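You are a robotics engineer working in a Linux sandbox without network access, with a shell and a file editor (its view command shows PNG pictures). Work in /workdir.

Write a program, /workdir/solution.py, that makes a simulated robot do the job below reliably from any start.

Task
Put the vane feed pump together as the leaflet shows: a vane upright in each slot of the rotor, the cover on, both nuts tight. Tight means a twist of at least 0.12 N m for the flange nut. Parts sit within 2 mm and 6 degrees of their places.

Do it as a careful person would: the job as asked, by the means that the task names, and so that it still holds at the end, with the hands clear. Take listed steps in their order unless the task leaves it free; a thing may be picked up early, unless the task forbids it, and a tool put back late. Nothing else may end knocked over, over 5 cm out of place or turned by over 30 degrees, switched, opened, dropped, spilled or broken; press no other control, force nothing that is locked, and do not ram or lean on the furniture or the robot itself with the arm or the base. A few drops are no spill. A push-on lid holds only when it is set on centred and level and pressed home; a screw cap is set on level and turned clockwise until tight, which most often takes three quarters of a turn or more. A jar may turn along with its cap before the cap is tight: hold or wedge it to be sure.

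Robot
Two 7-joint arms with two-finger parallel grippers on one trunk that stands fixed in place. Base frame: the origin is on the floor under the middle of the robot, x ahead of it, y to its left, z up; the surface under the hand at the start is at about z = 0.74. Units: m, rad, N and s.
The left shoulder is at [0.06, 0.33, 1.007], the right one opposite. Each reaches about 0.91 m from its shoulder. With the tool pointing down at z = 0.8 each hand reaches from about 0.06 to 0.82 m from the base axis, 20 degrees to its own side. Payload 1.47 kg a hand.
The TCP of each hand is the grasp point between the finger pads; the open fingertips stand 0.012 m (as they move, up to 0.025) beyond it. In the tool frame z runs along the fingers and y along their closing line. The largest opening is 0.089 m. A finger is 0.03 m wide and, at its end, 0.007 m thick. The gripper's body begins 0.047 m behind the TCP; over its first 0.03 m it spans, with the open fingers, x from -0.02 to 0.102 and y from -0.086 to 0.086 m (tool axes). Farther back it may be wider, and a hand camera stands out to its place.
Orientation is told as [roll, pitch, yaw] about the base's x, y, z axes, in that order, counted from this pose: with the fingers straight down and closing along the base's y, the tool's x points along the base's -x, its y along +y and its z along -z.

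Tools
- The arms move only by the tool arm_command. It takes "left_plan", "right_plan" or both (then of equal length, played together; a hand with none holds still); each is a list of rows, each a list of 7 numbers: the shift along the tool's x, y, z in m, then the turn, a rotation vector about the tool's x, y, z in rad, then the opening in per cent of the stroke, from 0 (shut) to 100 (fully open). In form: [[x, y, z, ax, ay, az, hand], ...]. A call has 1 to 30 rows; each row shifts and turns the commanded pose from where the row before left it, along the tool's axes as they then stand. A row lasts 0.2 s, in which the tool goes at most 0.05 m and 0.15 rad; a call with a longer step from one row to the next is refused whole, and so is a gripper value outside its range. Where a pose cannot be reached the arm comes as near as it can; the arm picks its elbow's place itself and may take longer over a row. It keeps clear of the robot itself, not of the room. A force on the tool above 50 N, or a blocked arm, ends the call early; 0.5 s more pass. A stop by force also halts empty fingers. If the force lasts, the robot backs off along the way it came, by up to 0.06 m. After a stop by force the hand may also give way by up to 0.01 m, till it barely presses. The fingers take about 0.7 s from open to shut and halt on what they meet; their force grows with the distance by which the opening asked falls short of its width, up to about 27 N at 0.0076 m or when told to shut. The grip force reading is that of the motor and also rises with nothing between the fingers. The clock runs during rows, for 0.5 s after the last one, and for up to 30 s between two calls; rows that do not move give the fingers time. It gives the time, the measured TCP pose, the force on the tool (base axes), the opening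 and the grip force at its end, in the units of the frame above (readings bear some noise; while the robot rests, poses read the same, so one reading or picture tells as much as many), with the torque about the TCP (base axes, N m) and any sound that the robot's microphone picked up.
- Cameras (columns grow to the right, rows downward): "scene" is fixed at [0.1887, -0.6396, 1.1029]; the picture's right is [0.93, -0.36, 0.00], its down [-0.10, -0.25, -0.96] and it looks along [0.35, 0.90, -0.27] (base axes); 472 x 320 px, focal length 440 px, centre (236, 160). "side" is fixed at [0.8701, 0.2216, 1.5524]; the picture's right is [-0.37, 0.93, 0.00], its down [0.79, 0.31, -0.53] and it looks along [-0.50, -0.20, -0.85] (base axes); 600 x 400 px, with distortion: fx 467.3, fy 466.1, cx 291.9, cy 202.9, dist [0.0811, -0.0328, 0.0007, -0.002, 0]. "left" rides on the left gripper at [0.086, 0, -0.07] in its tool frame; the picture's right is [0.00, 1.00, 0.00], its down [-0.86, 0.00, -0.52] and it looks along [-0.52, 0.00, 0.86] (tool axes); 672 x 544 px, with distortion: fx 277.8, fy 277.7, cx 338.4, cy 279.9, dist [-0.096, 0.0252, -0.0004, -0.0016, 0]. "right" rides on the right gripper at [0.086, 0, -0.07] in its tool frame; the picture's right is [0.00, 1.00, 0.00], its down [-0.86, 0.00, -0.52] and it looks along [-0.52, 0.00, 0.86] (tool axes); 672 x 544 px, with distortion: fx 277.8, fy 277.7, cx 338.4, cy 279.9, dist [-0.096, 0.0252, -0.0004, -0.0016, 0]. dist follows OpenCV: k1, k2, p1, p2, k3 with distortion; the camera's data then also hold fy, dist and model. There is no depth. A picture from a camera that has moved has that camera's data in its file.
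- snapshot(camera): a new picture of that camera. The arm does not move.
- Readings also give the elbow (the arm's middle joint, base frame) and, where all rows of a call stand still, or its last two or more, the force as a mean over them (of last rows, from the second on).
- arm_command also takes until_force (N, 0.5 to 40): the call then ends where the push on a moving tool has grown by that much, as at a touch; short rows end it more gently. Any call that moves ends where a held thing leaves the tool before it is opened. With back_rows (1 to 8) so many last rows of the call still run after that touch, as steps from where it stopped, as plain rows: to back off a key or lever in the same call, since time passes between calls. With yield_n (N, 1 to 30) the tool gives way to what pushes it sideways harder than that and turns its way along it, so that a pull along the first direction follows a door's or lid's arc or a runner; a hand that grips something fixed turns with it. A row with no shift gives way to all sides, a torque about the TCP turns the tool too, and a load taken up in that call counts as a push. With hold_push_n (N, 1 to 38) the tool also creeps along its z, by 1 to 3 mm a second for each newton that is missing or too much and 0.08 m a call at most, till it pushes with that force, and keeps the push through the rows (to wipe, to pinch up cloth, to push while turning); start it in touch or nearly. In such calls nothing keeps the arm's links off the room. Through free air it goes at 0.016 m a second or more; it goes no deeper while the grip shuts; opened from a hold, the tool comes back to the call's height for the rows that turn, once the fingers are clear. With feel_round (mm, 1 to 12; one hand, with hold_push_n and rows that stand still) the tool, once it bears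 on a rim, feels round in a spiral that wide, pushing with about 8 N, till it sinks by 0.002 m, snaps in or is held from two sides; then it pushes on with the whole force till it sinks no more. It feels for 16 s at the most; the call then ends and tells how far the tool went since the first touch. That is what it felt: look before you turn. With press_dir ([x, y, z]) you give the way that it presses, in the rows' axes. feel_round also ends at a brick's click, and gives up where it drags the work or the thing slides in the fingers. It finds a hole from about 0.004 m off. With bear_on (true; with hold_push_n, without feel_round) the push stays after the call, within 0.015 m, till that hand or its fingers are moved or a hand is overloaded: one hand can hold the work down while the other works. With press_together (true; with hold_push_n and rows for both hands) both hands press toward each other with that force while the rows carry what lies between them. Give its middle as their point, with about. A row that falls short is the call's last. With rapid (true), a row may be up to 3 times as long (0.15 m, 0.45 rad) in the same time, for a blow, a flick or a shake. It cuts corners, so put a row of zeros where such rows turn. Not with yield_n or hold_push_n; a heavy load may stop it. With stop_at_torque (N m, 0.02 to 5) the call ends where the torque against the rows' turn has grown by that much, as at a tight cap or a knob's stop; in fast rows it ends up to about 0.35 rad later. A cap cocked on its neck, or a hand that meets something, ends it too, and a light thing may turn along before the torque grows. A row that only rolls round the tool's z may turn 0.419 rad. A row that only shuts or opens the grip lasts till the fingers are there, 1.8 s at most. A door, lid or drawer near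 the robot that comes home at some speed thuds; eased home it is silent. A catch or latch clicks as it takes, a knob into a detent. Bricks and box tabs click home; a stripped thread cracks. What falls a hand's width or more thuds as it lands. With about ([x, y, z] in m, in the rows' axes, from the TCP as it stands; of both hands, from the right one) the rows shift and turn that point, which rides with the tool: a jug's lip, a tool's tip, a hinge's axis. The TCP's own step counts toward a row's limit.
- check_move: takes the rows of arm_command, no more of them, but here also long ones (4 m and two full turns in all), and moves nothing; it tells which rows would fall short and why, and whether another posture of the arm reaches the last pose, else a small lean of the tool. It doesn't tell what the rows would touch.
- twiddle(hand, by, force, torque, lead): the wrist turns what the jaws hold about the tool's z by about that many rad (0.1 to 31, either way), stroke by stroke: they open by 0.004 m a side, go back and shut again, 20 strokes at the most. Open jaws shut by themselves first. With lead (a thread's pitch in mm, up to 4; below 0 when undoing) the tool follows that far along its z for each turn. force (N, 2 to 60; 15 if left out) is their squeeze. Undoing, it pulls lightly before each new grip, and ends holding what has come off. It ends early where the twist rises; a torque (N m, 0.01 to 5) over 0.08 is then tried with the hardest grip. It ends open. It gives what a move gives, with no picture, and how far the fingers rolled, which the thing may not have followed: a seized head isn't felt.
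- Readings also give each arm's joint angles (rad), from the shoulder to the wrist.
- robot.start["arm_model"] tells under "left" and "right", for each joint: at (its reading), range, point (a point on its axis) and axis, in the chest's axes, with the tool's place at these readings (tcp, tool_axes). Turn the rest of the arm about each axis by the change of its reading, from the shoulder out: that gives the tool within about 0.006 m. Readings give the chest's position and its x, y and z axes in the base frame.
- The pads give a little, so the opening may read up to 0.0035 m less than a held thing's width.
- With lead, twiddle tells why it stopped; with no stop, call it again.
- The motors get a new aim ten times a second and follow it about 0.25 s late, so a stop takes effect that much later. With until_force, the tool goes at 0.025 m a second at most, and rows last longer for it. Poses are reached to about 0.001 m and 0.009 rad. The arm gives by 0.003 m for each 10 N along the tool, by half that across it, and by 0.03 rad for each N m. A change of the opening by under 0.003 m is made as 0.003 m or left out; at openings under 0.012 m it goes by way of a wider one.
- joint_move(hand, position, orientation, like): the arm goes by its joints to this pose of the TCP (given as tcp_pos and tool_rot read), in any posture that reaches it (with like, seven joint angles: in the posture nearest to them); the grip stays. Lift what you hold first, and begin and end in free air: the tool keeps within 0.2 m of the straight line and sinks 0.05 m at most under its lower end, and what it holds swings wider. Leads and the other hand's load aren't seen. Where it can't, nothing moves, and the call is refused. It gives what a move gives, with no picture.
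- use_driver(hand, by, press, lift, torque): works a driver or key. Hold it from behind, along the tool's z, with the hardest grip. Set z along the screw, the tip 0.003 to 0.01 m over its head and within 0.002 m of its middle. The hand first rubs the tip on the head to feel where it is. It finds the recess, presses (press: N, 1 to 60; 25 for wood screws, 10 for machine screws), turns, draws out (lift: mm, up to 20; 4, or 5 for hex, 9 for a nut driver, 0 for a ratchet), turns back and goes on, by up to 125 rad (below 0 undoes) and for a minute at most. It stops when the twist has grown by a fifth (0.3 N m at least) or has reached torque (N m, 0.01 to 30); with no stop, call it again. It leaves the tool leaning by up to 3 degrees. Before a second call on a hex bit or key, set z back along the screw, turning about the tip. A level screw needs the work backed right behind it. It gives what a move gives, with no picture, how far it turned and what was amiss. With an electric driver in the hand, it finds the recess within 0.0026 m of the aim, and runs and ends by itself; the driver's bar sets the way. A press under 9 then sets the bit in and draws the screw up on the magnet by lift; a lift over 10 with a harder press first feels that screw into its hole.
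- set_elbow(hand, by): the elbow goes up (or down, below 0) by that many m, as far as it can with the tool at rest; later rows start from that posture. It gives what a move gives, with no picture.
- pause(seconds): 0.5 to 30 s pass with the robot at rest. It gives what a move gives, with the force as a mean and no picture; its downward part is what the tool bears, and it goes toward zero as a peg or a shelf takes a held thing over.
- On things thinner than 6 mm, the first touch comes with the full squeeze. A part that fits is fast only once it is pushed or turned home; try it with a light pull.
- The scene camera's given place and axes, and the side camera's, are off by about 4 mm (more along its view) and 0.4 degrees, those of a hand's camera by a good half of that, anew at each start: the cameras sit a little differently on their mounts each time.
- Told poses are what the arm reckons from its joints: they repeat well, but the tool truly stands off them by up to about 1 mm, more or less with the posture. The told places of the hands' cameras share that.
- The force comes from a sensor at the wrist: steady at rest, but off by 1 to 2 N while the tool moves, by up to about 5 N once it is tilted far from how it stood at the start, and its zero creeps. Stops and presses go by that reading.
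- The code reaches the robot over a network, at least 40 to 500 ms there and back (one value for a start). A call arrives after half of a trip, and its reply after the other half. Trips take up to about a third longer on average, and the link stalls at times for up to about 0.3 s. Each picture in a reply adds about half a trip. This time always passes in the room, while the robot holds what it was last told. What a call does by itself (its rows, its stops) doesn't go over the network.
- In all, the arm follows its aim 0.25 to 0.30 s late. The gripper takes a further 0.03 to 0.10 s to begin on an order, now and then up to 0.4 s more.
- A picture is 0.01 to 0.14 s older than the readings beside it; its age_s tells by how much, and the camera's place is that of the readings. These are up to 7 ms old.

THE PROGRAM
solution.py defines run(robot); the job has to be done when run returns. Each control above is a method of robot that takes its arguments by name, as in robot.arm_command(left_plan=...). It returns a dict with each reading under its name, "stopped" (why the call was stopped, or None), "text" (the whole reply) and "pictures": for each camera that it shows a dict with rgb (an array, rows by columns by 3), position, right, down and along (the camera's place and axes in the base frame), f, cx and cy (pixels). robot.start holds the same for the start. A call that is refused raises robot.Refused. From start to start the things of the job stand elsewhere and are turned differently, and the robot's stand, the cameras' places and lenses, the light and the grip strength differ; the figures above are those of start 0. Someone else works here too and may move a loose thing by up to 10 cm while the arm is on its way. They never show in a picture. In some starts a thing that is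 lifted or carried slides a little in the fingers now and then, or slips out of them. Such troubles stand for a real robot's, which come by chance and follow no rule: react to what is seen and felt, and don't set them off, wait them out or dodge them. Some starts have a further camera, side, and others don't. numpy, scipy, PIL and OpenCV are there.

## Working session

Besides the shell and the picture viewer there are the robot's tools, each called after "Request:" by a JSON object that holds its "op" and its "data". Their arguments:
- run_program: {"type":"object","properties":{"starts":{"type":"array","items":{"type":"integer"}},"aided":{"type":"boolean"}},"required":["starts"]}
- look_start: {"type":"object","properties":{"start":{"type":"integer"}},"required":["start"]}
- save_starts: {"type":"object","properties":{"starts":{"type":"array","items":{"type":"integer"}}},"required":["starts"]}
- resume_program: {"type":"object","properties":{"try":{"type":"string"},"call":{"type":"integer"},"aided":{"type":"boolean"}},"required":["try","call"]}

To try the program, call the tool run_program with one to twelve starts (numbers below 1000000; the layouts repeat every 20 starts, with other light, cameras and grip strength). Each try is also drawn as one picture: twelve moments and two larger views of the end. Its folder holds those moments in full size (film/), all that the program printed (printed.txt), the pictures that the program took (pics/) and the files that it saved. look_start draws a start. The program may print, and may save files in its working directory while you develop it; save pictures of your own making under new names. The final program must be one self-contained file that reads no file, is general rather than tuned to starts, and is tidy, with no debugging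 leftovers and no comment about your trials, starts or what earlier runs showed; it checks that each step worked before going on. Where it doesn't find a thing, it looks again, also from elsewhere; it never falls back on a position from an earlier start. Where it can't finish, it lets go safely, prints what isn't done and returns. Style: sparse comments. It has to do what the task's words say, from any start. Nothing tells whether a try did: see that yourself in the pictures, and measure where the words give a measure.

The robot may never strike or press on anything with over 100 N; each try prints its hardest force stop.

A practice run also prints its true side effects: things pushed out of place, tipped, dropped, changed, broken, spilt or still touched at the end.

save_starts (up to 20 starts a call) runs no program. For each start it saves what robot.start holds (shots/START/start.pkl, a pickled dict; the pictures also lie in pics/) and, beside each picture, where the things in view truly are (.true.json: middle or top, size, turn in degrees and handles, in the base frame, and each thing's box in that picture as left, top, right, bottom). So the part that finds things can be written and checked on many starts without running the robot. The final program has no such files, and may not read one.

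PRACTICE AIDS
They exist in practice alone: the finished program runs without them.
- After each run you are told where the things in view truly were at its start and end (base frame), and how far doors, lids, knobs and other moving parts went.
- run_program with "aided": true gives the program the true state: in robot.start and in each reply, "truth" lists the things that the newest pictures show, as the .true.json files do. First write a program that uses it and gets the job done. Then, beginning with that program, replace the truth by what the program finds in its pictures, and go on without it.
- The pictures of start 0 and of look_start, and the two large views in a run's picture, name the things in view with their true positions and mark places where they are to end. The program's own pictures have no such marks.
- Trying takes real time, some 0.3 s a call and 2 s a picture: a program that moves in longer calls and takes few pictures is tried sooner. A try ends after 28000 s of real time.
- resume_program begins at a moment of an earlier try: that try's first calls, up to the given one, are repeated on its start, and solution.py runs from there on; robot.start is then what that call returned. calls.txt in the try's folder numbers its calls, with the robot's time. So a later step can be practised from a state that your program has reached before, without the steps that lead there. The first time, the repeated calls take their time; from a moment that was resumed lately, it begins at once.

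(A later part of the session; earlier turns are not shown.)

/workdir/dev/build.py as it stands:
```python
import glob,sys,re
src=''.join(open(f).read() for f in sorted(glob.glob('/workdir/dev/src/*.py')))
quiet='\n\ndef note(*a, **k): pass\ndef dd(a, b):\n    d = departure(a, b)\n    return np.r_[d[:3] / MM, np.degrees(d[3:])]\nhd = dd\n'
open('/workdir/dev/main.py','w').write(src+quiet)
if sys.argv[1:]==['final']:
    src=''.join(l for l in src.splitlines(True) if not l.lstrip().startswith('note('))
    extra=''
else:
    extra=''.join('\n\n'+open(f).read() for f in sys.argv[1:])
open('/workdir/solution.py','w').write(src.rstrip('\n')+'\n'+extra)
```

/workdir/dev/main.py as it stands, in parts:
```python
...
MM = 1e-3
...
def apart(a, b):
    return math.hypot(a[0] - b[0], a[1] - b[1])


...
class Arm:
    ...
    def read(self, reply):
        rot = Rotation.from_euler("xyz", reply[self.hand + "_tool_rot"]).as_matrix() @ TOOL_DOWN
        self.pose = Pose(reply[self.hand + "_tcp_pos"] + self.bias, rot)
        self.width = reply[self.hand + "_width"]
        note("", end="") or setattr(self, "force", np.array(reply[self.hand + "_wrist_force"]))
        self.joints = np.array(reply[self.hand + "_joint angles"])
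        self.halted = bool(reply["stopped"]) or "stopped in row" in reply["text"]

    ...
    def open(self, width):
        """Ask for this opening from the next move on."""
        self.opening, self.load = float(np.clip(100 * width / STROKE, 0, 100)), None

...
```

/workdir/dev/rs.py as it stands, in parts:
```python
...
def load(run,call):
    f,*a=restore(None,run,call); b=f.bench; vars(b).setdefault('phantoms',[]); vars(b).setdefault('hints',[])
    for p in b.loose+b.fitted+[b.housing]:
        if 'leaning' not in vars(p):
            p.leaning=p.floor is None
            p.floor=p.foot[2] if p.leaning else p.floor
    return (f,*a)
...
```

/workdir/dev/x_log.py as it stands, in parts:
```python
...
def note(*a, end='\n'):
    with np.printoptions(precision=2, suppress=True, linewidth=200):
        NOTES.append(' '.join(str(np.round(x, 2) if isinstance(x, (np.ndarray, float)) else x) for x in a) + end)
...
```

```bash
cd /workdir/dev; ls /workdir | head -80; cat x_t.py; cat res lg; ls /workdir/*026* 
```

```text
dev
pics
runs
shots
solution.py
start0
def measure(self, arm, part):
    b = self.bench
    arm.open(STROKE)
    arm.travel(arm.upright((*part.pos[:2], TRAVEL_Z - 10 * MM), arm.roll(arm.aim)).along(x=-45 * MM))
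    v = arm.look(); rotor = b.fitted_part(ROTOR)
    ch=b.seen_change(b.housing,Pose(),v,rotor,STANDING); V=[Body(VANE,ch@p.pose) for p in b.fitted if p.shape is VANE]
    o=[Body(HOUSING,ch@b.housing.pose),Body(RING,ch@b.fitted[0].pose)]
    r=refine(ROTOR,ch@rotor.pose,[v],o+V,IN_SEAT,(3,2,2,1.5)); ch=r.pose@rotor.pose.inv(); out=[]
    for p in b.fitted[2:]:
        s=ch@p.pose; s=s if (s.pos-r.pos)@s.rot[:,0]>0 else s.turned(z=PI)
        q=clearest(refine(VANE,s.along(x=x*MM),[v],o+[r],(2*MM,0.3*MM,0.05*MM,1e-3,1e-3,.1),(2,1.5,1.5)) for x in (-1,0,1,2,3,4))
        e=dd(s,q.pose); k=round(math.atan2(*(b.housing.pose.inv()@p.pos-(SHAFT_X,0,0))[[1,0]])/(PI/2))%4
        out.append((k,f"r{np.linalg.norm((q.pos-r.pos)[:2])/MM:.1f} {e[5]:+.0f}d ({q.support:.2f})"))
    print(f'   rotor {(rotvec((ch@rotor.pose).rot@b.housing.pose.rot.T)[2]*57.3+45)%90-45:+.1f}d',' | '.join(s for k,s in sorted(out)))
_fit = Fitter.fit
def fit(self, shape):
    if shape is VANE: return _fit(self, shape)
    b = self.bench; arm = b.arms[0]; rotor = b.fitted_part(ROTOR)
    V = sorted(b.fitted[2:], key=lambda p: round(math.atan2(*(b.housing.pose.inv()@p.pos-(SHAFT_X,0,0))[[1,0]])/(PI/2))%4)
    measure(self, arm, V[2])
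    for k, quarter, force in ((2, 0, 4), (2, 1, 4), (1, 0, 4), (2, 0, 2), (2, 0, 8)):
        p = V[k]; out = unit((p.pos - rotor.pos) * (1, 1, 0))
        for way in (1, -1):
            yaw = math.atan2(out[1], out[0]) + quarter * PI / 2
            tool = min((pointing_down((*p.pos[:2], HOUSING_Z + 60 * MM), yaw + a) for a in (0, PI)), key=arm.effort)
            arm.move(Pose((*arm.aim.pos[:2], arm.aim.pos[2]), tool.rot), tool)
            h = self.press(arm, VANE, p.pose)
            arm.command(arm.path([arm.aim, arm.aim.moved(*out * way * 5 * MM)], 2 * MM), hold_push_n=force)
            arm.aim = Pose(arm.pose.pos, arm.aim.rot)
            print(k, quarter, force, way, round(h / MM, 1), arm.force.round(1), end='')
            arm.rise(); measure(self, arm, p)
    raise Trouble('test ends')
Fitter.fit = fit
#!/bin/bash
# res RUN CALL [extra.py]
cat > x_res.py <<F
def first(robot):
    fitter, name, *args = restore(robot, '$1', $2)
    b = fitter.bench; vars(b).setdefault('phantoms',[]); vars(b).setdefault('hints',[])
    for p in b.loose + b.fitted + [b.housing]:
        if 'leaning' not in vars(p):
            p.leaning = p.floor is None
            p.floor = p.foot[2] if p.leaning else p.floor
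    return fitter
F
python3 build.py x_log.py x_run.py x_res.py $3
#!/usr/bin/env python3
import sys,glob,re
s=open(sorted(glob.glob(f'/workdir/runs/{sys.argv[1]}*'))[0]+'/log.txt').read()
s=re.sub(r' *!\d+ arm_command \{("(left|right) joints allow|.stopped.: "stopped in row \d+ \(\w+ hand\): the force on the tool changed)[^\n]*\n','',s)
s=re.sub(' +',' ',s).replace('[ ','[').replace(' ]',']')
L=s.splitlines()
if len(sys.argv)>3:
    a=next(i for i,l in enumerate(L) if sys.argv[2] in l); L=L[a:a+int(sys.argv[3])]
elif len(sys.argv)>2: L=[l for l in L if re.search(sys.argv[2],l)]
print('\n'.join(l[:230] for l in L))ls: cannot access '/workdir/*026*': No such file or directory
```

```bash
cd /workdir/dev; ls /workdir/runs | tail -8; ./lg 026 'rotor [+-]'; cat x_log.py x_run.py x_drop.py
```

```text
021_start2
021_start35
021_start37
022_start2
023_start2
024_start37
025_start14
026_start14

import pickle, time
LOG = []
NOTES = []
def note(*a, end='\n'):
    with np.printoptions(precision=2, suppress=True, linewidth=200):
        NOTES.append(' '.join(str(np.round(x, 2) if isinstance(x, (np.ndarray, float)) else x) for x in a) + end)
def dd(a, b):
    d = departure(a, b)
    return np.r_[d[:3] / MM, np.degrees(d[3:])]
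def hd(a, b):
    return np.r_[(b.pos - a.pos) / MM, np.degrees(rotvec(b.rot @ a.rot.T))]
def look(self, tag=''):
    picture = self.robot.snapshot(camera=self.hand)["pictures"][self.hand]
    meta = {k: v for k, v in picture.items() if k != 'rgb'}
    LOG.append(dict(tag=tag, hand=self.hand, pos=self.pose.pos, rot=self.pose.rot, width=self.width, joints=self.joints, meta=meta,
                    bias=self.bias, mount=(self.mount.pos, self.mount.rot), wood=self.wood,
                    png=cv2.imencode('.png', np.ascontiguousarray(picture['rgb']))[1].tobytes()))
    note(f'[v{len(LOG) - 1}]', end='')
    return View(picture, self)
Arm.look = look
FITS = []
_refine = refine
SHAPES = dict(RING=RING, ROTOR=ROTOR, VANE=VANE, COVER=COVER, NUT=NUT, HOUSING=HOUSING, PLATE=PLATE, BOARD=BOARD)
def _name(shape): return next(k for k, v in SHAPES.items() if v is shape)
def refine(shape, start, views, others=(), *a, **k):
    body = _refine(shape, start, views, others, *a, **k)
    FITS.append(dict(at=len(LOG) - 1, shape=_name(shape), start=(start.pos, start.rot), pose=(body.pose.pos, body.pose.rot), support=body.support,
                     bias=views[-1].arm.bias, n=len(views), others=[(_name(o.shape), o.pose.pos, o.pose.rot) for o in others]))
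    return body
def dump(name='views.pkl'):
    pickle.dump(LOG, open(name, 'wb'))
    pickle.dump(FITS, open('fits.pkl', 'wb'))


class Counted:
    def __init__(self, robot, calls=0):
        self._robot, self.calls, self.Refused, self.start, self.last = robot, calls, robot.Refused, robot.start, {}
    def __getattr__(self, name):
        def call(**k):
            self.calls += 1
            self.last = getattr(self._robot, name)(**k)
            odd = {q: v for q, v in self.last.items() if v and not q.startswith(('left', 'right', 'chest', 'clock', 'text', 'pictures', 'truth', 'fingers rolled', 'strokes')) and 'as much as was asked' not in str(v)}
            if odd and name != 'twiddle': note(f'  !{self.calls}', name, odd)
            return self.last
        return call

def _pack(o):
    if isinstance(o, Shape): return ('#shape', _name(o))
    if isinstance(o, Counted): return ('#robot',)
    if isinstance(o, (Pose, Body, Arm, Bench, Fitter, Plan, Grip)): return ('#obj', type(o).__name__, id(o), {k: _pack(v) for k, v in vars(o).items()})
    if isinstance(o, list): return [_pack(v) for v in o]
    if isinstance(o, tuple): return ('#tuple', [_pack(v) for v in o])
    return o

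def _unpack(o, robot, memo):
    if isinstance(o, list): return [_unpack(v, robot, memo) for v in o]
    if isinstance(o, tuple) and o and isinstance(o[0], str) and o[0][0] == '#':
        if o[0] == '#shape': return SHAPES[o[1]]
        if o[0] == '#robot': return robot
        if o[0] == '#tuple': return tuple(_unpack(o[1], robot, memo))
        if o[2] not in memo:
            memo[o[2]] = x = object.__new__(globals()[o[1]])
            vars(x).update({k: _unpack(v, robot, memo) for k, v in o[3].items()})
        return memo[o[2]]
    return o

CHECKS = {}
def checkpoint(fitter, *more):
    CHECKS[fitter.robot.calls] = __import__('zlib').compress(pickle.dumps(_pack([fitter, *more])))
    note(f'<{fitter.robot.calls}>', end='')

def restore(robot, run, call):
    import glob, zlib
    c = pickle.load(open(sorted(glob.glob(f'/workdir/runs/{run}*/checks.pkl'))[0], 'rb'))[call]
    return _unpack(pickle.loads(zlib.decompress(c)), Counted(robot, call) if robot else None, {})

_dump = dump
def dump():
    _dump()
    pickle.dump(CHECKS, open('checks.pkl', 'wb'))
    open('log.txt', 'w').write(''.join(NOTES))

def _wrap(name):
    inner = getattr(Fitter, name)
    def outer(self, *a):
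        checkpoint(self, name, *a)
        return inner(self, *a)
    setattr(Fitter, name, outer)
for _n in ('choose', 'take', 'insert', 'tighten', 'stand', 'shift', 'look_for', 'push_home'):
    _wrap(_n)
def first(robot):
    return Fitter(Counted(robot))
def run(robot):
    import traceback
    fitter = first(robot)
    try:
        fitter.assemble()
        print('DONE', fitter.robot.calls)
    except Exception as e:
        note(traceback.format_exc())
        print('TROUBLE', repr(e), fitter.undone())
    try:
        fitter.withdraw()
    except Exception as e:
        note(traceback.format_exc())
        print('WITHDRAW', repr(e))
    text = ''.join(NOTES)
    print({w: text.count(w) for w in ('SLIP', 'DROP', 'not there', 'gone', 'plan_stand', 'plan_shift', 'plan_topple', 'plan_lay', 'plan_drag', 'NO PLAN', 'HINT', 'TOUR', 'PUSH HOME', 'felt', 'PUT BACK', 'NOT SEATED', 'straighten', 'REFUSED', 'TRAVEL') if w in text})
    dump()
RNG = None
_command = Arm.command
def command(self, poses, **options):
    global RNG
    clock = self.robot.last.get('clock', 0)
    if RNG is None:
        RNG = np.random.default_rng(int(self.robot.start['pictures']['left']['rgb'].sum()) + self.robot.calls)
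    if not self.load:
        self.drop_at = None
    elif getattr(self, 'drop_at', None) is None:
        self.drop_at = clock + RNG.uniform(1.5, 6.5) if RNG.random() < 0.55 else 1e9
    if self.load and (self.drop_at - clock) / 0.2 < len(poses) - 2:
        k = max(0, int((self.drop_at - clock) / 0.2))
        poses = (poses + [poses[-1]] * 3)[:k + 4]
        rows = self.rows(poses)
        for row in rows[k:]:
            row[6] = min(100.0, 100 * (self.width + 12 * MM) / STROKE)
        self.asked, self.drop_at = rows[-1][6], None
        self.read(self.robot.arm_command(**{self.hand + "_plan": rows}))
        note('  DROP', poses[k + 1].pos / MM)
        return self.track(poses[-1])
    _command(self, poses, **options)
Arm.command = command
```

```bash
cd /workdir/dev; cat /workdir/runs/026_start14/printed.txt | head -30; python3 - <<'E'
import json,glob
for f in glob.glob('/workdir/start0/pics/*'): print(f)
E
```

```text
   rotor +3.3d r13.7 -0d (0.85) | r14.3 -1d (0.73) | r13.7 -1d (0.75) | r13.6 +1d (0.72)
2 0 4 1 -0.2 [ 2.8 -0.1  3.6]   rotor +3.4d r17.7 +2d (0.72) | r14.5 +2d (0.66) | r13.6 -4d (0.81) | r13.7 +4d (0.69)
2 0 4 -1 -0.3 [-0.4  0.6  4. ]   rotor +3.4d r13.8 +0d (0.81) | r14.4 +1d (0.67) | r13.4 -0d (0.54) | r13.6 +2d (0.98)
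2 1 4 1 -0.5 [ 2.8 -0.2  3.6]   rotor +2.9d r13.8 +3d (0.86) | r13.9 +1d (0.70) | r13.6 -0d (0.76) | r14.5 -0d (0.68)
2 1 4 -1 -0.4 [-0.5 -0.2  3.6]   rotor +1.9d r13.9 -1d (0.97) | r13.8 +0d (0.75) | r13.5 +1d (0.73) | r13.7 -2d (0.88)
1 0 4 1 -0.3 [ 1.7 -1.5  3.4]   rotor +2.1d r13.5 +1d (0.82) | r14.4 -3d (0.76) | r14.1 -0d (0.79) | r13.6 -2d (0.82)
1 0 4 -1 -0.3 [0.9 1.4 3.8]   rotor +2.1d r13.5 +2d (0.82) | r13.7 +3d (0.64) | r14.3 -4d (0.88) | r13.6 -1d (0.72)
2 0 2 1 -0.1 [2.3 0.2 2.7]   rotor +2.1d r13.5 +1d (0.90) | r13.7 -2d (0.74) | r13.5 +3d (0.64) | r13.6 -0d (0.95)
2 0 2 -1 -0.3 [1.  0.1 1.7]   rotor +2.2d r13.8 +1d (0.86) | r14.5 +0d (0.72) | r14.1 -2d (0.67) | r13.7 +0d (0.71)
2 0 8 1 -0.1 [3.9 0.4 6.2]   rotor +2.1d r13.5 +1d (0.85) | r13.8 -5d (0.84) | r13.5 -3d (0.82) | r13.5 +1d (0.85)
2 0 8 -1 -0.3 [-3.2 -0.2  9.5]   rotor +2.1d r13.7 +1d (0.96) | r13.9 -2d (0.78) | r13.6 -0d (0.81) | r13.6 +0d (0.85)
TROUBLE Trouble('test ends') fit a cover, fit a flange nut, fit a flange nut, tighten a flange nut, tighten a flange nut
{}
/workdir/start0/pics/000_scene.png
/workdir/start0/pics/000_left.json
/workdir/start0/pics/000_left.png
/workdir/start0/pics/000_scene.json
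/workdir/start0/pics/000_right.png
/workdir/start0/pics/000_side.json
/workdir/start0/pics/000_right.json
/workdir/start0/pics/000_side.png
```

View /workdir/start0/pics/000_right.png

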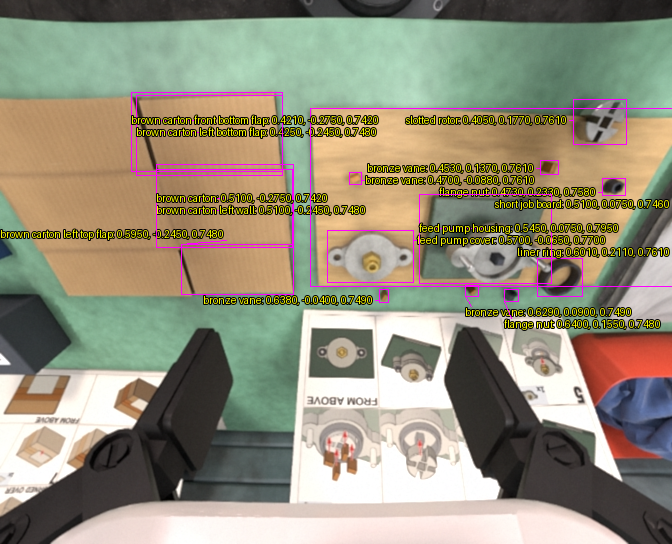

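```bash
cd /workdir/runs; ls; ls 020* 021_start35 | head -40; cat 021_start35/printed.txt | head -20
```

```text
002_start0
003_start0
004_start0
005_start0
006_start0
006_start1
007_start11
007_start12
007_start15
007_start16
007_start17
007_start2
007_start3
007_start5
007_start6
007_start7
007_start8
007_start9
008_start2
009_start2
010_start2
011_start2
012_start14
012_start22
012_start4
013_start2
014_start0
014_start7
015_start27
015_start29
015_start31
015_start32
015_start35
015_start37
016_start37
017_start32
017_start35
017_start37
018_start2
019_start32
020_start14
020_start2
020_start35
020_start37
021_start14
021_start2
021_start35
021_start37
022_start2
023_start2
024_start37
025_start14
026_start14
020_start14:
calls.txt
checks.pkl
film
film.png
fits.pkl
log.txt
pics
printed.txt
solution.py
views.pkl

020_start2:
calls.txt
checks.pkl
film
film.png
fits.pkl
log.txt
pics
printed.txt
solution.py
views.pkl

020_start35:
calls.txt
checks.pkl
film
film.png
fits.pkl
log.txt
pics
printed.txt
solution.py
views.pkl

020_start37:
calls.txt
checks.pkl
film
DONE 494
{'SLIP': 10, 'DROP': 10, 'plan_stand': 6, 'plan_shift': 2, 'PUSH HOME': 2, 'straighten': 1}
```

```bash
cd /workdir; f=$(ls shots/0/pics/*right*.true.json | head -1); python3 -c "
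import json,sys
t=json.load(open('$f'))
print(type(t)); 
for x in (t if isinstance(t,list) else t.items()):
    s=str(x)
    if 'vane' in s or 'rotor' in s or 'nut' in s or 'housing' in s: print(s[:400])
"
```

```text
<class 'dict'>
('things', [{'name': 'liner ring', 'centre': [0.601, 0.211, 0.761], 'size': [0.054, 0.054, 0.018], 'yaw': -92.0, 'tilt': 0, 'foot_top_z': [0.752, 0.77], 'box': [537, 258, 582, 296]}, {'name': 'slotted rotor', 'centre': [0.405, 0.177, 0.761], 'size': [0.039, 0.039, 0.018], 'yaw': 170.0, 'tilt': 0, 'foot_top_z': [0.752, 0.77], 'box': [573, 99, 626, 144]}, {'name': 'bronze vane', 'centre': [0.453, 0.
```

```bash
cd /workdir/dev; python3 - <<'E'
s=open('x_log.py').read()
s=s.replace('''    picture = self.robot.snapshot(camera=self.hand)["pictures"][self.hand]
''','''    reply = self.robot.snapshot(camera=self.hand)
    picture = reply["pictures"][self.hand]
    truth = reply.get('truth')
    if truth:
        try:
            things = truth['things'] if isinstance(truth, dict) and 'things' in truth else truth
            if isinstance(things, dict): things = [t for v in things.values() for t in (v['things'] if isinstance(v, dict) else v)]
            rotor = [np.array(t['centre']) for t in things if t['name'] == 'slotted rotor']
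            rs = [(round(math.degrees(math.atan2(*(np.array(t['centre']) - rotor[0])[[1, 0]]))), round(apart(t['centre'], rotor[0]) / MM, 1), t['centre'][2], t.get('tilt'))
                  for t in things if t['name'] == 'bronze vane' and rotor and rotor[0][2] > 0.8 and apart(t['centre'], rotor[0]) < 0.025]
            if rs: note('  TRUE', sorted(set(rs)))
        except Exception as e:
            note('  TRUE?', repr(e), str(truth)[:300])
''')
s=s.replace("meta=meta,\n","meta=meta, truth=truth,\n")
open('x_log.py','w').write(s)
E
cat x_stop.py; python3 build.py x_log.py x_run.py
```

```text
_fit = Fitter.fit
def fit(self, shape):
    if shape is not VANE: raise Trouble('test ends')
    _fit(self, shape)
Fitter.fit = fit
```

Request:
{"op": "run_program", "data": {"starts": [10,13,18,19], "aided": true}}

```text
start 10: the program ran to its end; ended at 919 s after 313 calls; force stops 0; side effects: none; picture: runs/027_start10/film.png
truly, at the start (base frame, m): liner ring middle [0.526, 0.193, 0.761], turned 14.0 degrees; slotted rotor middle [0.335, 0.187, 0.755], turned -53.0 degrees; bronze vane middle [0.408, -0.062, 0.761], turned -95.0 degrees; bronze vane middle [0.418, 0.069, 0.761], turned 165.0 degrees; bronze vane middle [0.515, 0.264, 0.761], turned 144.0 degrees; bronze vane middle [0.468, 0.183, 0.761], turned 39.0 degrees; feed pump cover middle [0.567, -0.106, 0.77], turned -50.0 degrees; flange nut middle [0.464, 0.24, 0.758], turned -64.0 degrees; flange nut middle [0.398, 0.158, 0.758], turned 73.0 degrees; feed pump housing middle [0.495, 0.075, 0.795], turned -90.0 degrees; folded grey t-shirt middle [0.474, 0.451, 0.769], turned -89.0 degrees; short job board middle [0.46, 0.075, 0.746], turned -90.0 degrees; folded grey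 t-shirt middle [0.491, 0.456, 0.749], turned -91.0 degrees; brown carton left bottom flap middle [0.375, -0.245, 0.748], turned to 0.0 degrees (shut 90.0, open 0.0); brown carton left wall middle [0.46, -0.245, 0.748], turned to 2.0 degrees (shut 90.0, open 0.0); brown carton front bottom flap middle [0.371, -0.275, 0.742], turned to 0.0 degrees (shut 90.0, open 0.0)
truly, at the end (base frame, m): liner ring middle [0.495, 0.075, 0.811], turned -26.0 degrees; slotted rotor middle [0.497, 0.075, 0.811], turned 0.0 degrees; bronze vane middle [0.497, 0.089, 0.811], turned -91.0 degrees; bronze vane middle [0.497, 0.061, 0.811], turned 88.0 degrees; bronze vane middle [0.511, 0.075, 0.811], turned 179.0 degrees; bronze vane middle [0.483, 0.075, 0.811], turned -1.0 degrees; feed pump cover middle [0.495, 0.075, 0.83], turned -91.0 degrees; flange nut middle [0.495, 0.032, 0.828], turned -101.0 degrees; flange nut middle [0.495, 0.118, 0.828], turned 5.0 degrees; brown carton back bottom flap middle [0.371, -0.425, 0.751], turned to 0.0 degrees (shut 90.0, open 0.0); brown carton front bottom flap middle [0.371, -0.275, 0.742], turned to 0.0 degrees (shut 90.0, open 0.0); brown carton left bottom flap middle [0.375, -0.245, 0.748], turned to 0.0 degrees (shut 90.0, open 0.0); folded grey t-shirt middle [0.474, 0.451, 0.769], turned -89.0 degrees; brown carton back wall middle [0.46, -0.425, 0.751], turned to 178.0 degrees (shut 90.0, open 0.0); brown carton middle [0.46, -0.275, 0.742], turned -90.0 degrees; folded grey t-shirt middle [0.491, 0.456, 0.749], turned -91.0 degrees
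truly, parts that move: brown carton left bottom flap turns from 90 (shut) to 0 (open) degrees: 0 at the start, 0 to 0 on the way, 0 at the end; brown carton left wall turns from 90 (shut) to 0 (open) degrees: 2 at the start, 2 to 2 on the way, 2 at the end; brown carton front bottom flap turns from 90 (shut) to 0 (open) degrees: 0 at the start, 0 to 0 on the way, 0 at the end; brown carton left top flap turns from 90 (shut) to 0 (open) degrees: 0 at the start, 0 to 0 on the way, 0 at the end; brown carton front top flap turns from 90 (shut) to 0 (open) degrees: 0 at the start, 0 to 0 on the way, 0 at the end; brown carton back bottom flap turns from 90 (shut) to 0 (open) degrees: 0 at the start, 0 to 0 on the way, 0 at the end; brown carton back wall turns from 90 (shut) to 0 (open) degrees: 178 at the start, 178 to 178 on the way, 178 at the end
DONE 312
{'straighten': 1}

start 13: the program ran to its end; ended at 967 s after 347 calls; force stops 0; side effects: none; picture: runs/027_start13/film.png
truly, at the start (base frame, m): liner ring middle [0.531, 0.143, 0.761], turned 6.0 degrees; slotted rotor middle [0.331, 0.189, 0.755], turned -87.0 degrees; bronze vane middle [0.461, -0.147, 0.761], turned 35.0 degrees; bronze vane middle [0.589, -0.095, 0.749], turned 43.0 degrees; bronze vane middle [0.582, 0.173, 0.749], turned 165.0 degrees; bronze vane middle [0.589, -0.179, 0.749], turned -104.0 degrees; feed pump cover middle [0.52, -0.115, 0.77], turned -90.0 degrees; flange nut middle [0.49, 0.214, 0.758], turned 87.0 degrees; flange nut middle [0.407, 0.112, 0.758], turned 59.0 degrees; feed pump housing middle [0.495, 0.025, 0.795], turned -90.0 degrees; short job board middle [0.46, 0.025, 0.746], turned -90.0 degrees; brown carton left wall middle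 [0.46, -0.295, 0.748], turned to 2.0 degrees (shut 90.0, open 0.0); brown carton left bottom flap middle [0.375, -0.295, 0.748], turned to 0.0 degrees (shut 90.0, open 0.0); brown carton left top flap middle [0.545, -0.295, 0.748], turned to 0.0 degrees (shut 90.0, open 0.0); folded grey t-shirt middle [0.473, 0.401, 0.769], turned -89.0 degrees; brown carton middle [0.46, -0.325, 0.742], turned -90.0 degrees
truly, at the end (base frame, m): liner ring middle [0.495, 0.025, 0.811], turned -34.0 degrees; slotted rotor middle [0.497, 0.025, 0.811], turned -90.0 degrees; bronze vane middle [0.483, 0.025, 0.811], turned 2.0 degrees; bronze vane middle [0.497, 0.011, 0.811], turned 90.0 degrees; bronze vane middle [0.511, 0.025, 0.811], turned 180.0 degrees; bronze vane middle [0.497, 0.039, 0.811], turned -89.0 degrees; feed pump cover middle [0.494, 0.025, 0.83], turned -90.0 degrees; flange nut middle [0.495, -0.018, 0.828], turned 3.0 degrees; flange nut middle [0.495, 0.068, 0.828], turned 5.0 degrees; brown carton left bottom flap middle [0.375, -0.295, 0.748], turned to 0.0 degrees (shut 90.0, open 0.0); brown carton front bottom flap middle [0.371, -0.325, 0.742], turned to 0.0 degrees (shut 90.0, open 0.0); folded grey t-shirt middle [0.473, 0.401, 0.769], turned -89.0 degrees; brown carton back bottom flap middle [0.371, -0.475, 0.751], turned to 0.0 degrees (shut 90.0, open 0.0); brown carton left wall middle [0.46, -0.295, 0.748], turned to 2.0 degrees (shut 90.0, open 0.0); brown carton middle [0.46, -0.325, 0.742], turned -90.0 degrees; folded grey t-shirt middle [0.491, 0.406, 0.749], turned -91.0 degrees
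truly, parts that move: brown carton left wall turns from 90 (shut) to 0 (open) degrees: 2 at the start, 2 to 2 on the way, 2 at the end; brown carton left bottom flap turns from 90 (shut) to 0 (open) degrees: 0 at the start, 0 to 0 on the way, 0 at the end; brown carton left top flap turns from 90 (shut) to 0 (open) degrees: 0 at the start, 0 to 0 on the way, 0 at the end; brown carton front bottom flap turns from 90 (shut) to 0 (open) degrees: 0 at the start, 0 to 0 on the way, 0 at the end; brown carton front top flap turns from 90 (shut) to 0 (open) degrees: 0 at the start, 0 to 0 on the way, 0 at the end; brown carton back bottom flap turns from 90 (shut) to 0 (open) degrees: 0 at the start, 0 to 0 on the way, 0 at the end
DONE 346
{'SLIP': 1, 'not there': 1, 'TOUR': 1, 'felt': 1, 'straighten': 3}

start 18: the program ran to its end; ended at 917 s after 355 calls; force stops 0; side effects: none; picture: runs/027_start18/film.png
truly, at the start (base frame, m): liner ring middle [0.412, 0.249, 0.761], turned -102.0 degrees; slotted rotor middle [0.382, 0.164, 0.755], turned -119.0 degrees; bronze vane middle [0.495, 0.299, 0.761], turned 157.0 degrees; bronze vane middle [0.412, 0.077, 0.761], turned 13.0 degrees; bronze vane middle [0.465, -0.071, 0.761], turned 25.0 degrees; bronze vane middle [0.563, 0.01, 0.761], turned -172.0 degrees; feed pump cover middle [0.564, -0.05, 0.77], turned 8.0 degrees; flange nut middle [0.504, 0.227, 0.758], turned 75.0 degrees; flange nut middle [0.407, -0.065, 0.758], turned 153.0 degrees; brown carton left bottom flap middle [0.425, -0.195, 0.748], turned to 0.0 degrees (shut 90.0, open 0.0); brown carton left wall middle [0.51, -0.195, 0.748], turned to 2.0 degrees (shut 90.0, open 0.0); brown carton front bottom flap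 middle [0.421, -0.225, 0.742], turned to 0.0 degrees (shut 90.0, open 0.0); brown carton middle [0.51, -0.225, 0.742], turned -90.0 degrees; feed pump housing middle [0.545, 0.125, 0.795], turned -90.0 degrees; brown carton left top flap middle [0.595, -0.195, 0.748], turned to 0.0 degrees (shut 90.0, open 0.0); short job board middle [0.51, 0.125, 0.746], turned -90.0 degrees
truly, at the end (base frame, m): liner ring middle [0.545, 0.125, 0.811], turned -129.0 degrees; slotted rotor middle [0.547, 0.125, 0.811], turned -180.0 degrees; bronze vane middle [0.561, 0.125, 0.811], turned -180.0 degrees; bronze vane middle [0.533, 0.125, 0.811], turned -2.0 degrees; bronze vane middle [0.547, 0.11, 0.811], turned 88.0 degrees; bronze vane middle [0.547, 0.139, 0.811], turned 90.0 degrees; feed pump cover middle [0.545, 0.125, 0.83], turned 89.0 degrees; flange nut middle [0.545, 0.168, 0.828], turned -27.0 degrees; flange nut middle [0.545, 0.082, 0.828], turned 168.0 degrees; brown carton back bottom flap middle [0.421, -0.375, 0.751], turned to 0.0 degrees (shut 90.0, open 0.0); brown carton front bottom flap middle [0.421, -0.225, 0.742], turned to 0.0 degrees (shut 90.0, open 0.0); brown carton back wall middle [0.51, -0.375, 0.751], turned to 178.0 degrees (shut 90.0, open 0.0); brown carton left bottom flap middle [0.425, -0.195, 0.748], turned to 0.0 degrees (shut 90.0, open 0.0); folded grey t-shirt middle [0.523, 0.501, 0.769], turned -89.0 degrees; nozzle box middle [0.395, -0.575, 0.755], turned -87.0 degrees; brown carton middle [0.51, -0.225, 0.742], turned -90.0 degrees
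truly, parts that move: brown carton left bottom flap turns from 90 (shut) to 0 (open) degrees: 0 at the start, 0 to 0 on the way, 0 at the end; brown carton left wall turns from 90 (shut) to 0 (open) degrees: 2 at the start, 2 to 2 on the way, 2 at the end; brown carton front bottom flap turns from 90 (shut) to 0 (open) degrees: 0 at the start, 0 to 0 on the way, 0 at the end; brown carton left top flap turns from 90 (shut) to 0 (open) degrees: 0 at the start, 0 to 0 on the way, 0 at the end; brown carton back bottom flap turns from 90 (shut) to 0 (open) degrees: 0 at the start, 0 to 0 on the way, 0 at the end; brown carton back wall turns from 90 (shut) to 0 (open) degrees: 178 at the start, 178 to 178 on the way, 178 at the end; brown carton front top flap turns from 90 (shut) to 0 (open) degrees: 0 at the start, 0 to 0 on the way, 0 at the end
DONE 354
{'SLIP': 1, 'plan_stand': 1, 'plan_shift': 1, 'HINT': 1, 'straighten': 1}

start 19: the program ran to its end; ended at 810 s after 309 calls; force stops 0; side effects: none; picture: runs/027_start19/film.png
truly, at the start (base frame, m): liner ring middle [0.522, 0.202, 0.761], turned -16.0 degrees; slotted rotor middle [0.382, 0.236, 0.755], turned -75.0 degrees; bronze vane middle [0.389, 0.139, 0.749], turned 175.0 degrees; bronze vane middle [0.441, 0.039, 0.761], turned -145.0 degrees; bronze vane middle [0.383, -0.064, 0.749], turned -1.0 degrees; bronze vane middle [0.471, 0.138, 0.761], turned -138.0 degrees; feed pump cover middle [0.6, -0.102, 0.77], turned -117.0 degrees; flange nut middle [0.497, -0.126, 0.758], turned 116.0 degrees; flange nut middle [0.443, 0.26, 0.758], turned 94.0 degrees; folded grey t-shirt middle [0.524, 0.451, 0.769], turned -89.0 degrees; folded grey t-shirt middle [0.541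, 0.456, 0.749], turned -91.0 degrees; brown carton left bottom flap middle [0.425, -0.245, 0.748], turned to 0.0 degrees (shut 90.0, open 0.0); brown carton left wall middle [0.51, -0.245, 0.748], turned to 2.0 degrees (shut 90.0, open 0.0); brown carton front bottom flap middle [0.421, -0.275, 0.742], turned to 0.0 degrees (shut 90.0, open 0.0); brown carton middle [0.51, -0.275, 0.742], turned -90.0 degrees; brown carton left top flap middle [0.595, -0.245, 0.748], turned to 0.0 degrees (shut 90.0, open 0.0)
truly, at the end (base frame, m): liner ring middle [0.545, 0.075, 0.811], turned -47.0 degrees; slotted rotor middle [0.547, 0.075, 0.811], turned -89.0 degrees; bronze vane middle [0.548, 0.061, 0.811], turned 92.0 degrees; bronze vane middle [0.532, 0.075, 0.811], turned -180.0 degrees; bronze vane middle [0.561, 0.075, 0.811], turned 1.0 degrees; bronze vane middle [0.547, 0.089, 0.811], turned -88.0 degrees; feed pump cover middle [0.545, 0.075, 0.83], turned -91.0 degrees; flange nut middle [0.544, 0.032, 0.828], turned 65.0 degrees; flange nut middle [0.545, 0.118, 0.828], turned 41.0 degrees; brown carton back bottom flap middle [0.421, -0.425, 0.751], turned to 0.0 degrees (shut 90.0, open 0.0); brown carton front bottom flap middle [0.421, -0.275, 0.742], turned to 0.0 degrees (shut 90.0, open 0.0); brown carton left bottom flap middle [0.425, -0.245, 0.748], turned to 0.0 degrees (shut 90.0, open 0.0); folded grey t-shirt middle [0.524, 0.451, 0.769], turned -89.0 degrees; brown carton back wall middle [0.51, -0.425, 0.751], turned to 178.0 degrees (shut 90.0, open 0.0); brown carton middle [0.51, -0.275, 0.742], turned -90.0 degrees; brown carton left wall middle [0.51, -0.245, 0.748], turned to 2.0 degrees (shut 90.0, open 0.0)
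truly, parts that move: brown carton left bottom flap turns from 90 (shut) to 0 (open) degrees: 0 at the start, 0 to 0 on the way, 0 at the end; brown carton left wall turns from 90 (shut) to 0 (open) degrees: 2 at the start, 2 to 2 on the way, 2 at the end; brown carton front bottom flap turns from 90 (shut) to 0 (open) degrees: 0 at the start, 0 to 0 on the way, 0 at the end; brown carton left top flap turns from 90 (shut) to 0 (open) degrees: 0 at the start, 0 to 0 on the way, 0 at the end; brown carton back bottom flap turns from 90 (shut) to 0 (open) degrees: 0 at the start, 0 to 0 on the way, 0 at the end; brown carton back wall turns from 90 (shut) to 0 (open) degrees: 178 at the start, 178 to 178 on the way, 178 at the end; brown carton front top flap turns from 90 (shut) to 0 (open) degrees: 0 at the start, 0 to 0 on the way, 0 at the end
DONE 308
{'straighten': 2}
```

```bash
cd /workdir/dev; for s in 10 13 18 19; do echo == $s; ./lg 027_start$s 'TRUE' | tail -1; ./lg 027_start$s 'SLIP|not there|TOUR|felt|HINT|plan_shift|plan_stand|twiddle' | cut -c1-170; done
```

```text
== 10
 TRUE [(-90, 14.0, 0.811, 0), (0, 14.0, 0.811, 0), (86, 14.0, 0.811, 0), (180, 14.0, 0.811, 0)]
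 twiddle 16.0 16.0 7 None [-0.1 0.1 -0.3]
 twiddle 16.0 16.0 7 None [-0.3 0. -0.5]
 twiddle 3.73 3.74 3 None [0. 0.1 -0.2]
 twiddle 3.02 3.02 3 None [0. 0.1 -0.4]
 twiddle 3.02 0.75 3 the twist at the wrist rose to the torque asked for [-0.1 0.2 -0.4]
 twiddle 16.0 16.0 7 None [-0.1 0.4 -0.3]
 twiddle 16.0 16.0 7 None [-0.1 0.2 -0.3]
 twiddle 7.75 4.35 4 it turns too hard, or the strokes slip, at about 0.11 N m [-0.3 0. -0.6]
 twiddle 4.26 1.12 3 the twist at the wrist rose to the torque asked for [-0.1 0.1 -0.5]
 twiddle 3.02 0.02 2 the twist at the wrist rose to the torque asked for [-0.1 0.1 -0.5]
 twiddle 4.26 0.54 2 the twist at the wrist rose to the torque asked for [-0.2 0.1 -0.5]
== 13
 TRUE [(-90, 14.0, 0.811, 0), (0, 14.0, 0.811, 0), (94, 14.0, 0.811, 0), (180, 14.0, 0.811, 0)]
 SLIP [406.3 112.6 891.68]
[v47] not there [-0.81 0.78 -0.48 0. 0. 1.82] 0.04
<243> TOUR left
 felt [-0.45 -0.38 -6.32 -0.13 0.08 0.24]
 twiddle 16.0 16.0 7 None [-0.6 0.1 -0.2]
 twiddle 16.0 16.0 7 None [-0.9 0.2 -0.3]
 twiddle 16.0 7.28 5 the twist at the wrist rose to the torque asked for [-1.3 0.1 -0.2]
 twiddle 16.0 16.0 7 None [-1.5 0.3 0.]
 twiddle 16.0 16.0 7 None [-1.2 0.2 0.1]
 twiddle 7.48 3.89 4 it turns too hard, or the strokes slip, at about 0.08 N m [-1.4 0.4 0.]
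 twiddle 3.02 1.71 3 the twist at the wrist rose to the torque asked for [-1.5 0.3 -0.4]
 twiddle 3.02 3.02 2 None [-1.3 0.2 -0.3]
 twiddle 3.96 0.38 2 the twist at the wrist rose to the torque asked for [-1.4 0.6 0.]
 twiddle 3.02 1.31 2 the twist at the wrist rose to the torque asked for [-1.5 0.7 -0.5]
== 18
 TRUE [(-90, 15.0, 0.811, 0), (0, 14.0, 0.811, 0), (90, 14.0, 0.811, 0), (180, 14.0, 0.811, 0)]
 SLIP [558.53 9.11 891.98]
<161><161>VANE plan_shift left [499.29 -41.49 757.5] tilt 90 cost 0.23 grip 0.08 lift 0.0
<182> HINT [463.9 -3.47 757.5] 0.53
<186>VANE plan_stand left [463.98 -3.98 757.5] tilt 90 cost 0.93 grip 0 lift 0.0
 twiddle 16.0 16.0 7 None [0.7 1.1 0.1]
 twiddle 16.0 16.0 7 None [0.8 0.8 0.2]
 twiddle 12.11 7.3 5 the twist at the wrist rose to the torque asked for [0.4 0.8 0.1]
 twiddle 16.0 16.0 7 None [0.4 0.6 -0.3]
 twiddle 16.0 16.0 7 None [0.6 0.6 0.]
 twiddle 3.06 3.05 3 None [0.5 0.3 -0.4]
 twiddle 3.02 2.46 4 the twist at the wrist rose to the torque asked for [0.1 0.9 -0.3]
 twiddle 3.02 1.31 2 the twist at the wrist rose to the torque asked for [0.2 0.4 -0.1]
 twiddle 3.59 1.1 3 the twist at the wrist rose to the torque asked for [0.1 0.5 -0.2]
== 19
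 TRUE [(-86, 14.0, 0.811, 0), (0, 15.0, 0.811, 0), (90, 14.0, 0.811, 0), (180, 14.0, 0.811, 0)]
 twiddle 16.0 16.0 7 None [-0.8 -0.3 -0.3]
 twiddle 16.0 16.0 7 None [-1.1 -0.3 0.]
 twiddle 11.43 7.56 5 the twist at the wrist rose to the torque asked for [-1.1 -0.4 0.2]
 twiddle 16.0 16.0 7 None [-1. -0.3 -0.2]
 twiddle 16.0 16.0 7 None [-0.5 -0.9 0.]
 twiddle 5.4 3.84 4 it turns too hard, or the strokes slip, at about 0.10 N m [-0.9 -0.2 -0.3]
 twiddle 4.42 0.82 2 the twist at the wrist rose to the torque asked for [-1.1 -0.2 -0.5]
 twiddle 3.02 1.31 2 the twist at the wrist rose to the torque asked for [-0.9 -0.7 -0.1]
 twiddle 3.02 0.3 2 the twist at the wrist rose to the torque asked for [-1.3 -0.3 -0.2]
```

```bash
cd /workdir/dev; ./lg 027_start13 TIGHTEN 60 | grep -vE 'TRUE' | cut -c1-190; grep -n twiddle /workdir/runs/027_start13/calls.txt | cut -c1-250
```

```text
<281>TIGHTEN left 7.52
 twiddle 16.0 16.0 7 None [-0.6 0.1 -0.2]
 height [0.43 -0.38 -5.09 -0.93 -0.03 17.98]
 twiddle 16.0 16.0 7 None [-0.9 0.2 -0.3]
 height [-0.1 -0.29 -2.69 0.25 -0.78 35.23]
 twiddle 16.0 7.28 5 the twist at the wrist rose to the torque asked for [-1.3 0.1 -0.2]
 height [-0.14 -0.16 -2.89 0.11 0.05 53.9]
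 pressed -0.51 True [-0.9 0.4 0.2] 10.6
<296>TIGHTEN left 7.29
 twiddle 16.0 16.0 7 None [-1.5 0.3 0.]
 height [-0.71 -0.6 -3.59 -0.94 0.09 16.73]
 twiddle 16.0 16.0 7 None [-1.2 0.2 0.1]
 height [-1.21 -0.58 -0.89 0.62 -0.23 34.26]
 twiddle 7.48 3.89 4 it turns too hard, or the strokes slip, at about 0.08 N m [-1.4 0.4 0.]
 height [-0.46 0.36 0.51 -0. 0.18 90.98]
 pressed -0.01 True [-1.7 0.6 0.7] 9.1
<311>TIGHTEN left 0.0
 twiddle 3.02 1.71 3 the twist at the wrist rose to the torque asked for [-1.5 0.3 -0.4]
 height [-0.72 -0.46 0.31 0.04 -0.11 42.85]
 pressed -0.31 True [-1.4 0.3 0.7] 10.3
<322>TIGHTEN left 0.0
 twiddle 3.02 3.02 2 None [-1.3 0.2 -0.3]
 height [-0.84 0.03 -0.19 0.18 0.16 172.85]
 twiddle 3.96 0.38 2 the twist at the wrist rose to the torque asked for [-1.4 0.6 0.]
 height [-0.28 -0.19 0.11 0.1 -0.4 -4.02]
 pressed -0.31 True [-1.6 0.7 0.2] 10.3
<335>TIGHTEN left 0.0
 twiddle 3.02 1.31 2 the twist at the wrist rose to the torque asked for [-1.5 0.7 -0.5]
 height [-0.16 -0.39 0.11 -0.23 0.22 49.04]
 pressed -0.41 True [-1.6 0.6 0.5] 10.6
286:286 574.1 s twiddle
288:288 635.0 s twiddle
290:290 676.7 s twiddle
301:301 751.9 s twiddle
303:303 812.8 s twiddle
305:305 839.1 s twiddle
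316:316 874.0 s twiddle
327:327 900.5 s twiddle
329:329 921.8 s twiddle
340:340 954.3 s twiddle
```

```bash
cd /workdir/dev; ./lg 027_start13 'SLIP' 50 | grep -vE '^ [0-9]+ \[|try | seen |repose|TRUE' | cut -c1-190; echo; ./lg 027_start18 'SLIP' 90 | grep -vE '^ [0-9]+ \[|try | seen |repose|TRUE' | cut -c1-190
```

```text
 SLIP [406.3 112.6 891.68]
 spot flange nut [406.96 113.51 758.] 0.0 0.88 False
<211><211>FLANGE NUT plan_fit right [406.96 113.51 758.] tilt 0 cost 1.36 grip 0.0 lift 0.0
[v42] locate [0.08 -0.04 0.51 0. 0. -0.49] 0.87
[v43] locate [0.07 0.1 0.22 -0. 0. 1.03] 0.83
<216> at part [0.11 0.84 0.61 -0.12 -0.11 -0.13] False
 gripped 14.1 14.0 [-0.3 0.6 0.]
[v44] in hand [0.29 0. 0.41 0.05 0.35 -0.03] 0.72
 down [0.54 -0.01 -7.82 -0.07 0.12 0.09] True [-0.3 0.9 0.3] 14.1
 pressed 7.52 True [-0.8 0.5 1.4] 10.3
[v45] check [0.44 -0.25 0.1 -0.27 -0.36 -1.28] 0.83 0.0
<235><235>FLANGE NUT plan_fit left [490.24 214.11 757.9] tilt 0 cost 2.32 grip 0.0 lift 0.0
[v46] locate [0.53 -0.17 0.51 -0. 0. 1.63] 0.87
 straighten left [1.64 -0.52 -1.28 2.39 -0.6 1. 0.74]
[v47] not there [-0.81 0.78 -0.48 0. 0. 1.82] 0.04
<243> TOUR left
 spot flange nut [435.72 183.75 757.91] 0.0 0.83 False
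<253>FLANGE NUT plan_fit left [435.72 183.75 757.91] tilt 0 cost 1.59 grip 0.0 lift 0.0
[v53] locate [0.26 -0.11 0.55 -0. 0. 0.71] 0.87
[v54] locate [0.05 0.18 -0.06 -0. 0. 0.49] 0.82
<258> at part [0.85 1.36 0.31 -0.17 -0.11 -0.01] False
 gripped 14.1 14.0 [-0.8 -0.3 -0.2]
[v55] in hand [-0.22 -0.01 0.63 0.04 -0.23 -0.24] 0.63

 SLIP [558.53 9.11 891.98]
 spot vane [499.29 -41.49 757.5] 90.0 0.85 False
<86><86>VANE plan_fit left [411.32 77.08 760.97] tilt 0 cost 0.49 grip 0.0 lift 8.11
[v22] locate [0.48 -0.25 0.03 -0. -0. -0.3] 0.93
[v23] locate [-0.14 0.16 0.18 -0. -0. 0.37] 0.92
<91> at part [-1.45 1.31 0.69 0.17 -0. -0.48] False
 gripped 6.0 6.0 [0.2 0.4 0.5]
[v24] in hand [0.02 0.22 0.52 -0.39 -0.01 0.27] 0.87
 down [-0.69 0.09 -7.82 0.01 -0.04 -0.54] False [0.3 -0.1 1.] 6.0
 pressed 0.05 True [0.2 -0.2 1.2] 0.0
[v25] check [1.03 -0.39 -0.04 -1.53 0.7 1.54] 0.94 0.13
<111><111>VANE plan_fit left [494.21 299.03 760.96] tilt 0 cost 0.55 grip 0.0 lift 8.11
[v26] locate [-0.29 -0.15 -0.13 0. -0. 2.11] 0.72
[v27] locate [0.02 -0.3 -0.06 0. -0. -1.85] 0.75
<116> at part [-0.22 -0.08 -0.12 -0.12 0.12 -0.47] False
 gripped 6.0 6.0 [0.6 0. 0.4]
[v28] in hand [-0.12 -0. 0.07 -0.05 -0.3 0.07] 1.0
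 down [1.07 0.06 -8.36 0.06 0.23 -0.63] False [1. 0. 0.4] 6.0
 pressed 0.15 True [0.5 0.2 0.9] 0.0
[v29] check [0.09 -0.46 0.05 -0.08 -0.2 -0.02] 0.55 0.07
<136><136>VANE plan_fit left [464.39 -71.03 760.99] tilt 0 cost 0.94 grip 0.0 lift 8.11
[v30] locate [-0.11 0.22 0.01 0. 0. 5.86] 0.69
[v31] locate [0.02 -0.25 -0.12 0. 0. -2.72] 0.88
<141> at part [-0.62 -1.94 -0.82 0. -0. -0.81] False
 gripped 6.0 6.0 [0.6 0.2 -0.2]
[v32] in hand [-0.07 -0.18 0.07 0.31 -1.39 -0.21] 0.8
 down [0.13 0.25 -8.12 -0.1 -0.07 -0.65] False [1. 0.1 -0.6] 6.0
 pressed 0.18 True [0.4 0.5 0.1] 0.0
[v33] check [-0.71 0.39 -0.03 0.3 -0.45 -0.58] 0.9 0.0
<161><161>VANE plan_shift left [499.29 -41.49 757.5] tilt 90 cost 0.23 grip 0.08 lift 0.0
[v34] locate [0.22 -0.04 0.04 -0.19 -0. -0.] 0.88
[v35] locate [-0.29 0.11 -0.05 0.12 -0. 0.] 0.86
<166> at part [0.66 -0.42 0.29 0. 0. -0.67] False
 gripped 17.5 18.0 [0.8 0.2 -0.3]
<171> set down [0.79 -0.04 -0.16 0. 0. -0.74] True [0.6 0.4 0.5] 17.5
<182> HINT [463.9 -3.47 757.5] 0.53
 spot vane [463.98 -3.98 757.5] 90.0 0.71 False
<186>VANE plan_stand left [463.98 -3.98 757.5] tilt 90 cost 0.93 grip 0 lift 0.0
[v40] locate [0.13 0.33 -0.19 -1.31 0. 0.] 0.73
[v41] locate [-0.01 0.31 0.12 -0.02 0. 0.] 0.64
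<191> at part [-0.19 0.12 0.58 0.11 -0. -0.71] False
 gripped 6.0 6.0 [0.3 0.3 0.1]
 set down [-0.79 -0.34 -0.19 -0.01 0.08 0.38] True [2. 0.7 -0.6] 6.0
<207><207>VANE plan_fit left [537.41 134.41 829.] tilt 0 cost 0.56 grip 0.0 lift 8.11
[v42] locate [-0.04 0.53 0.04 -0. 0. -1.67] 0.83
[v43] locate [-0.05 0.03 -0.62 -0. 0. 0.74] 0.82
<211> at part [-0. -0.46 0.02 -0.28 -0.06 0.39] False
 gripped 6.0 6.0 [0.5 0.5 0.2]
[v44] in hand [-0.14 -0. 0.14 -0.05 -0.6 0.05] 0.9
 down [0.08 0.2 -7.69 0.16 -0.36 0.03] False [1.1 0.4 -0.1] 6.0
```

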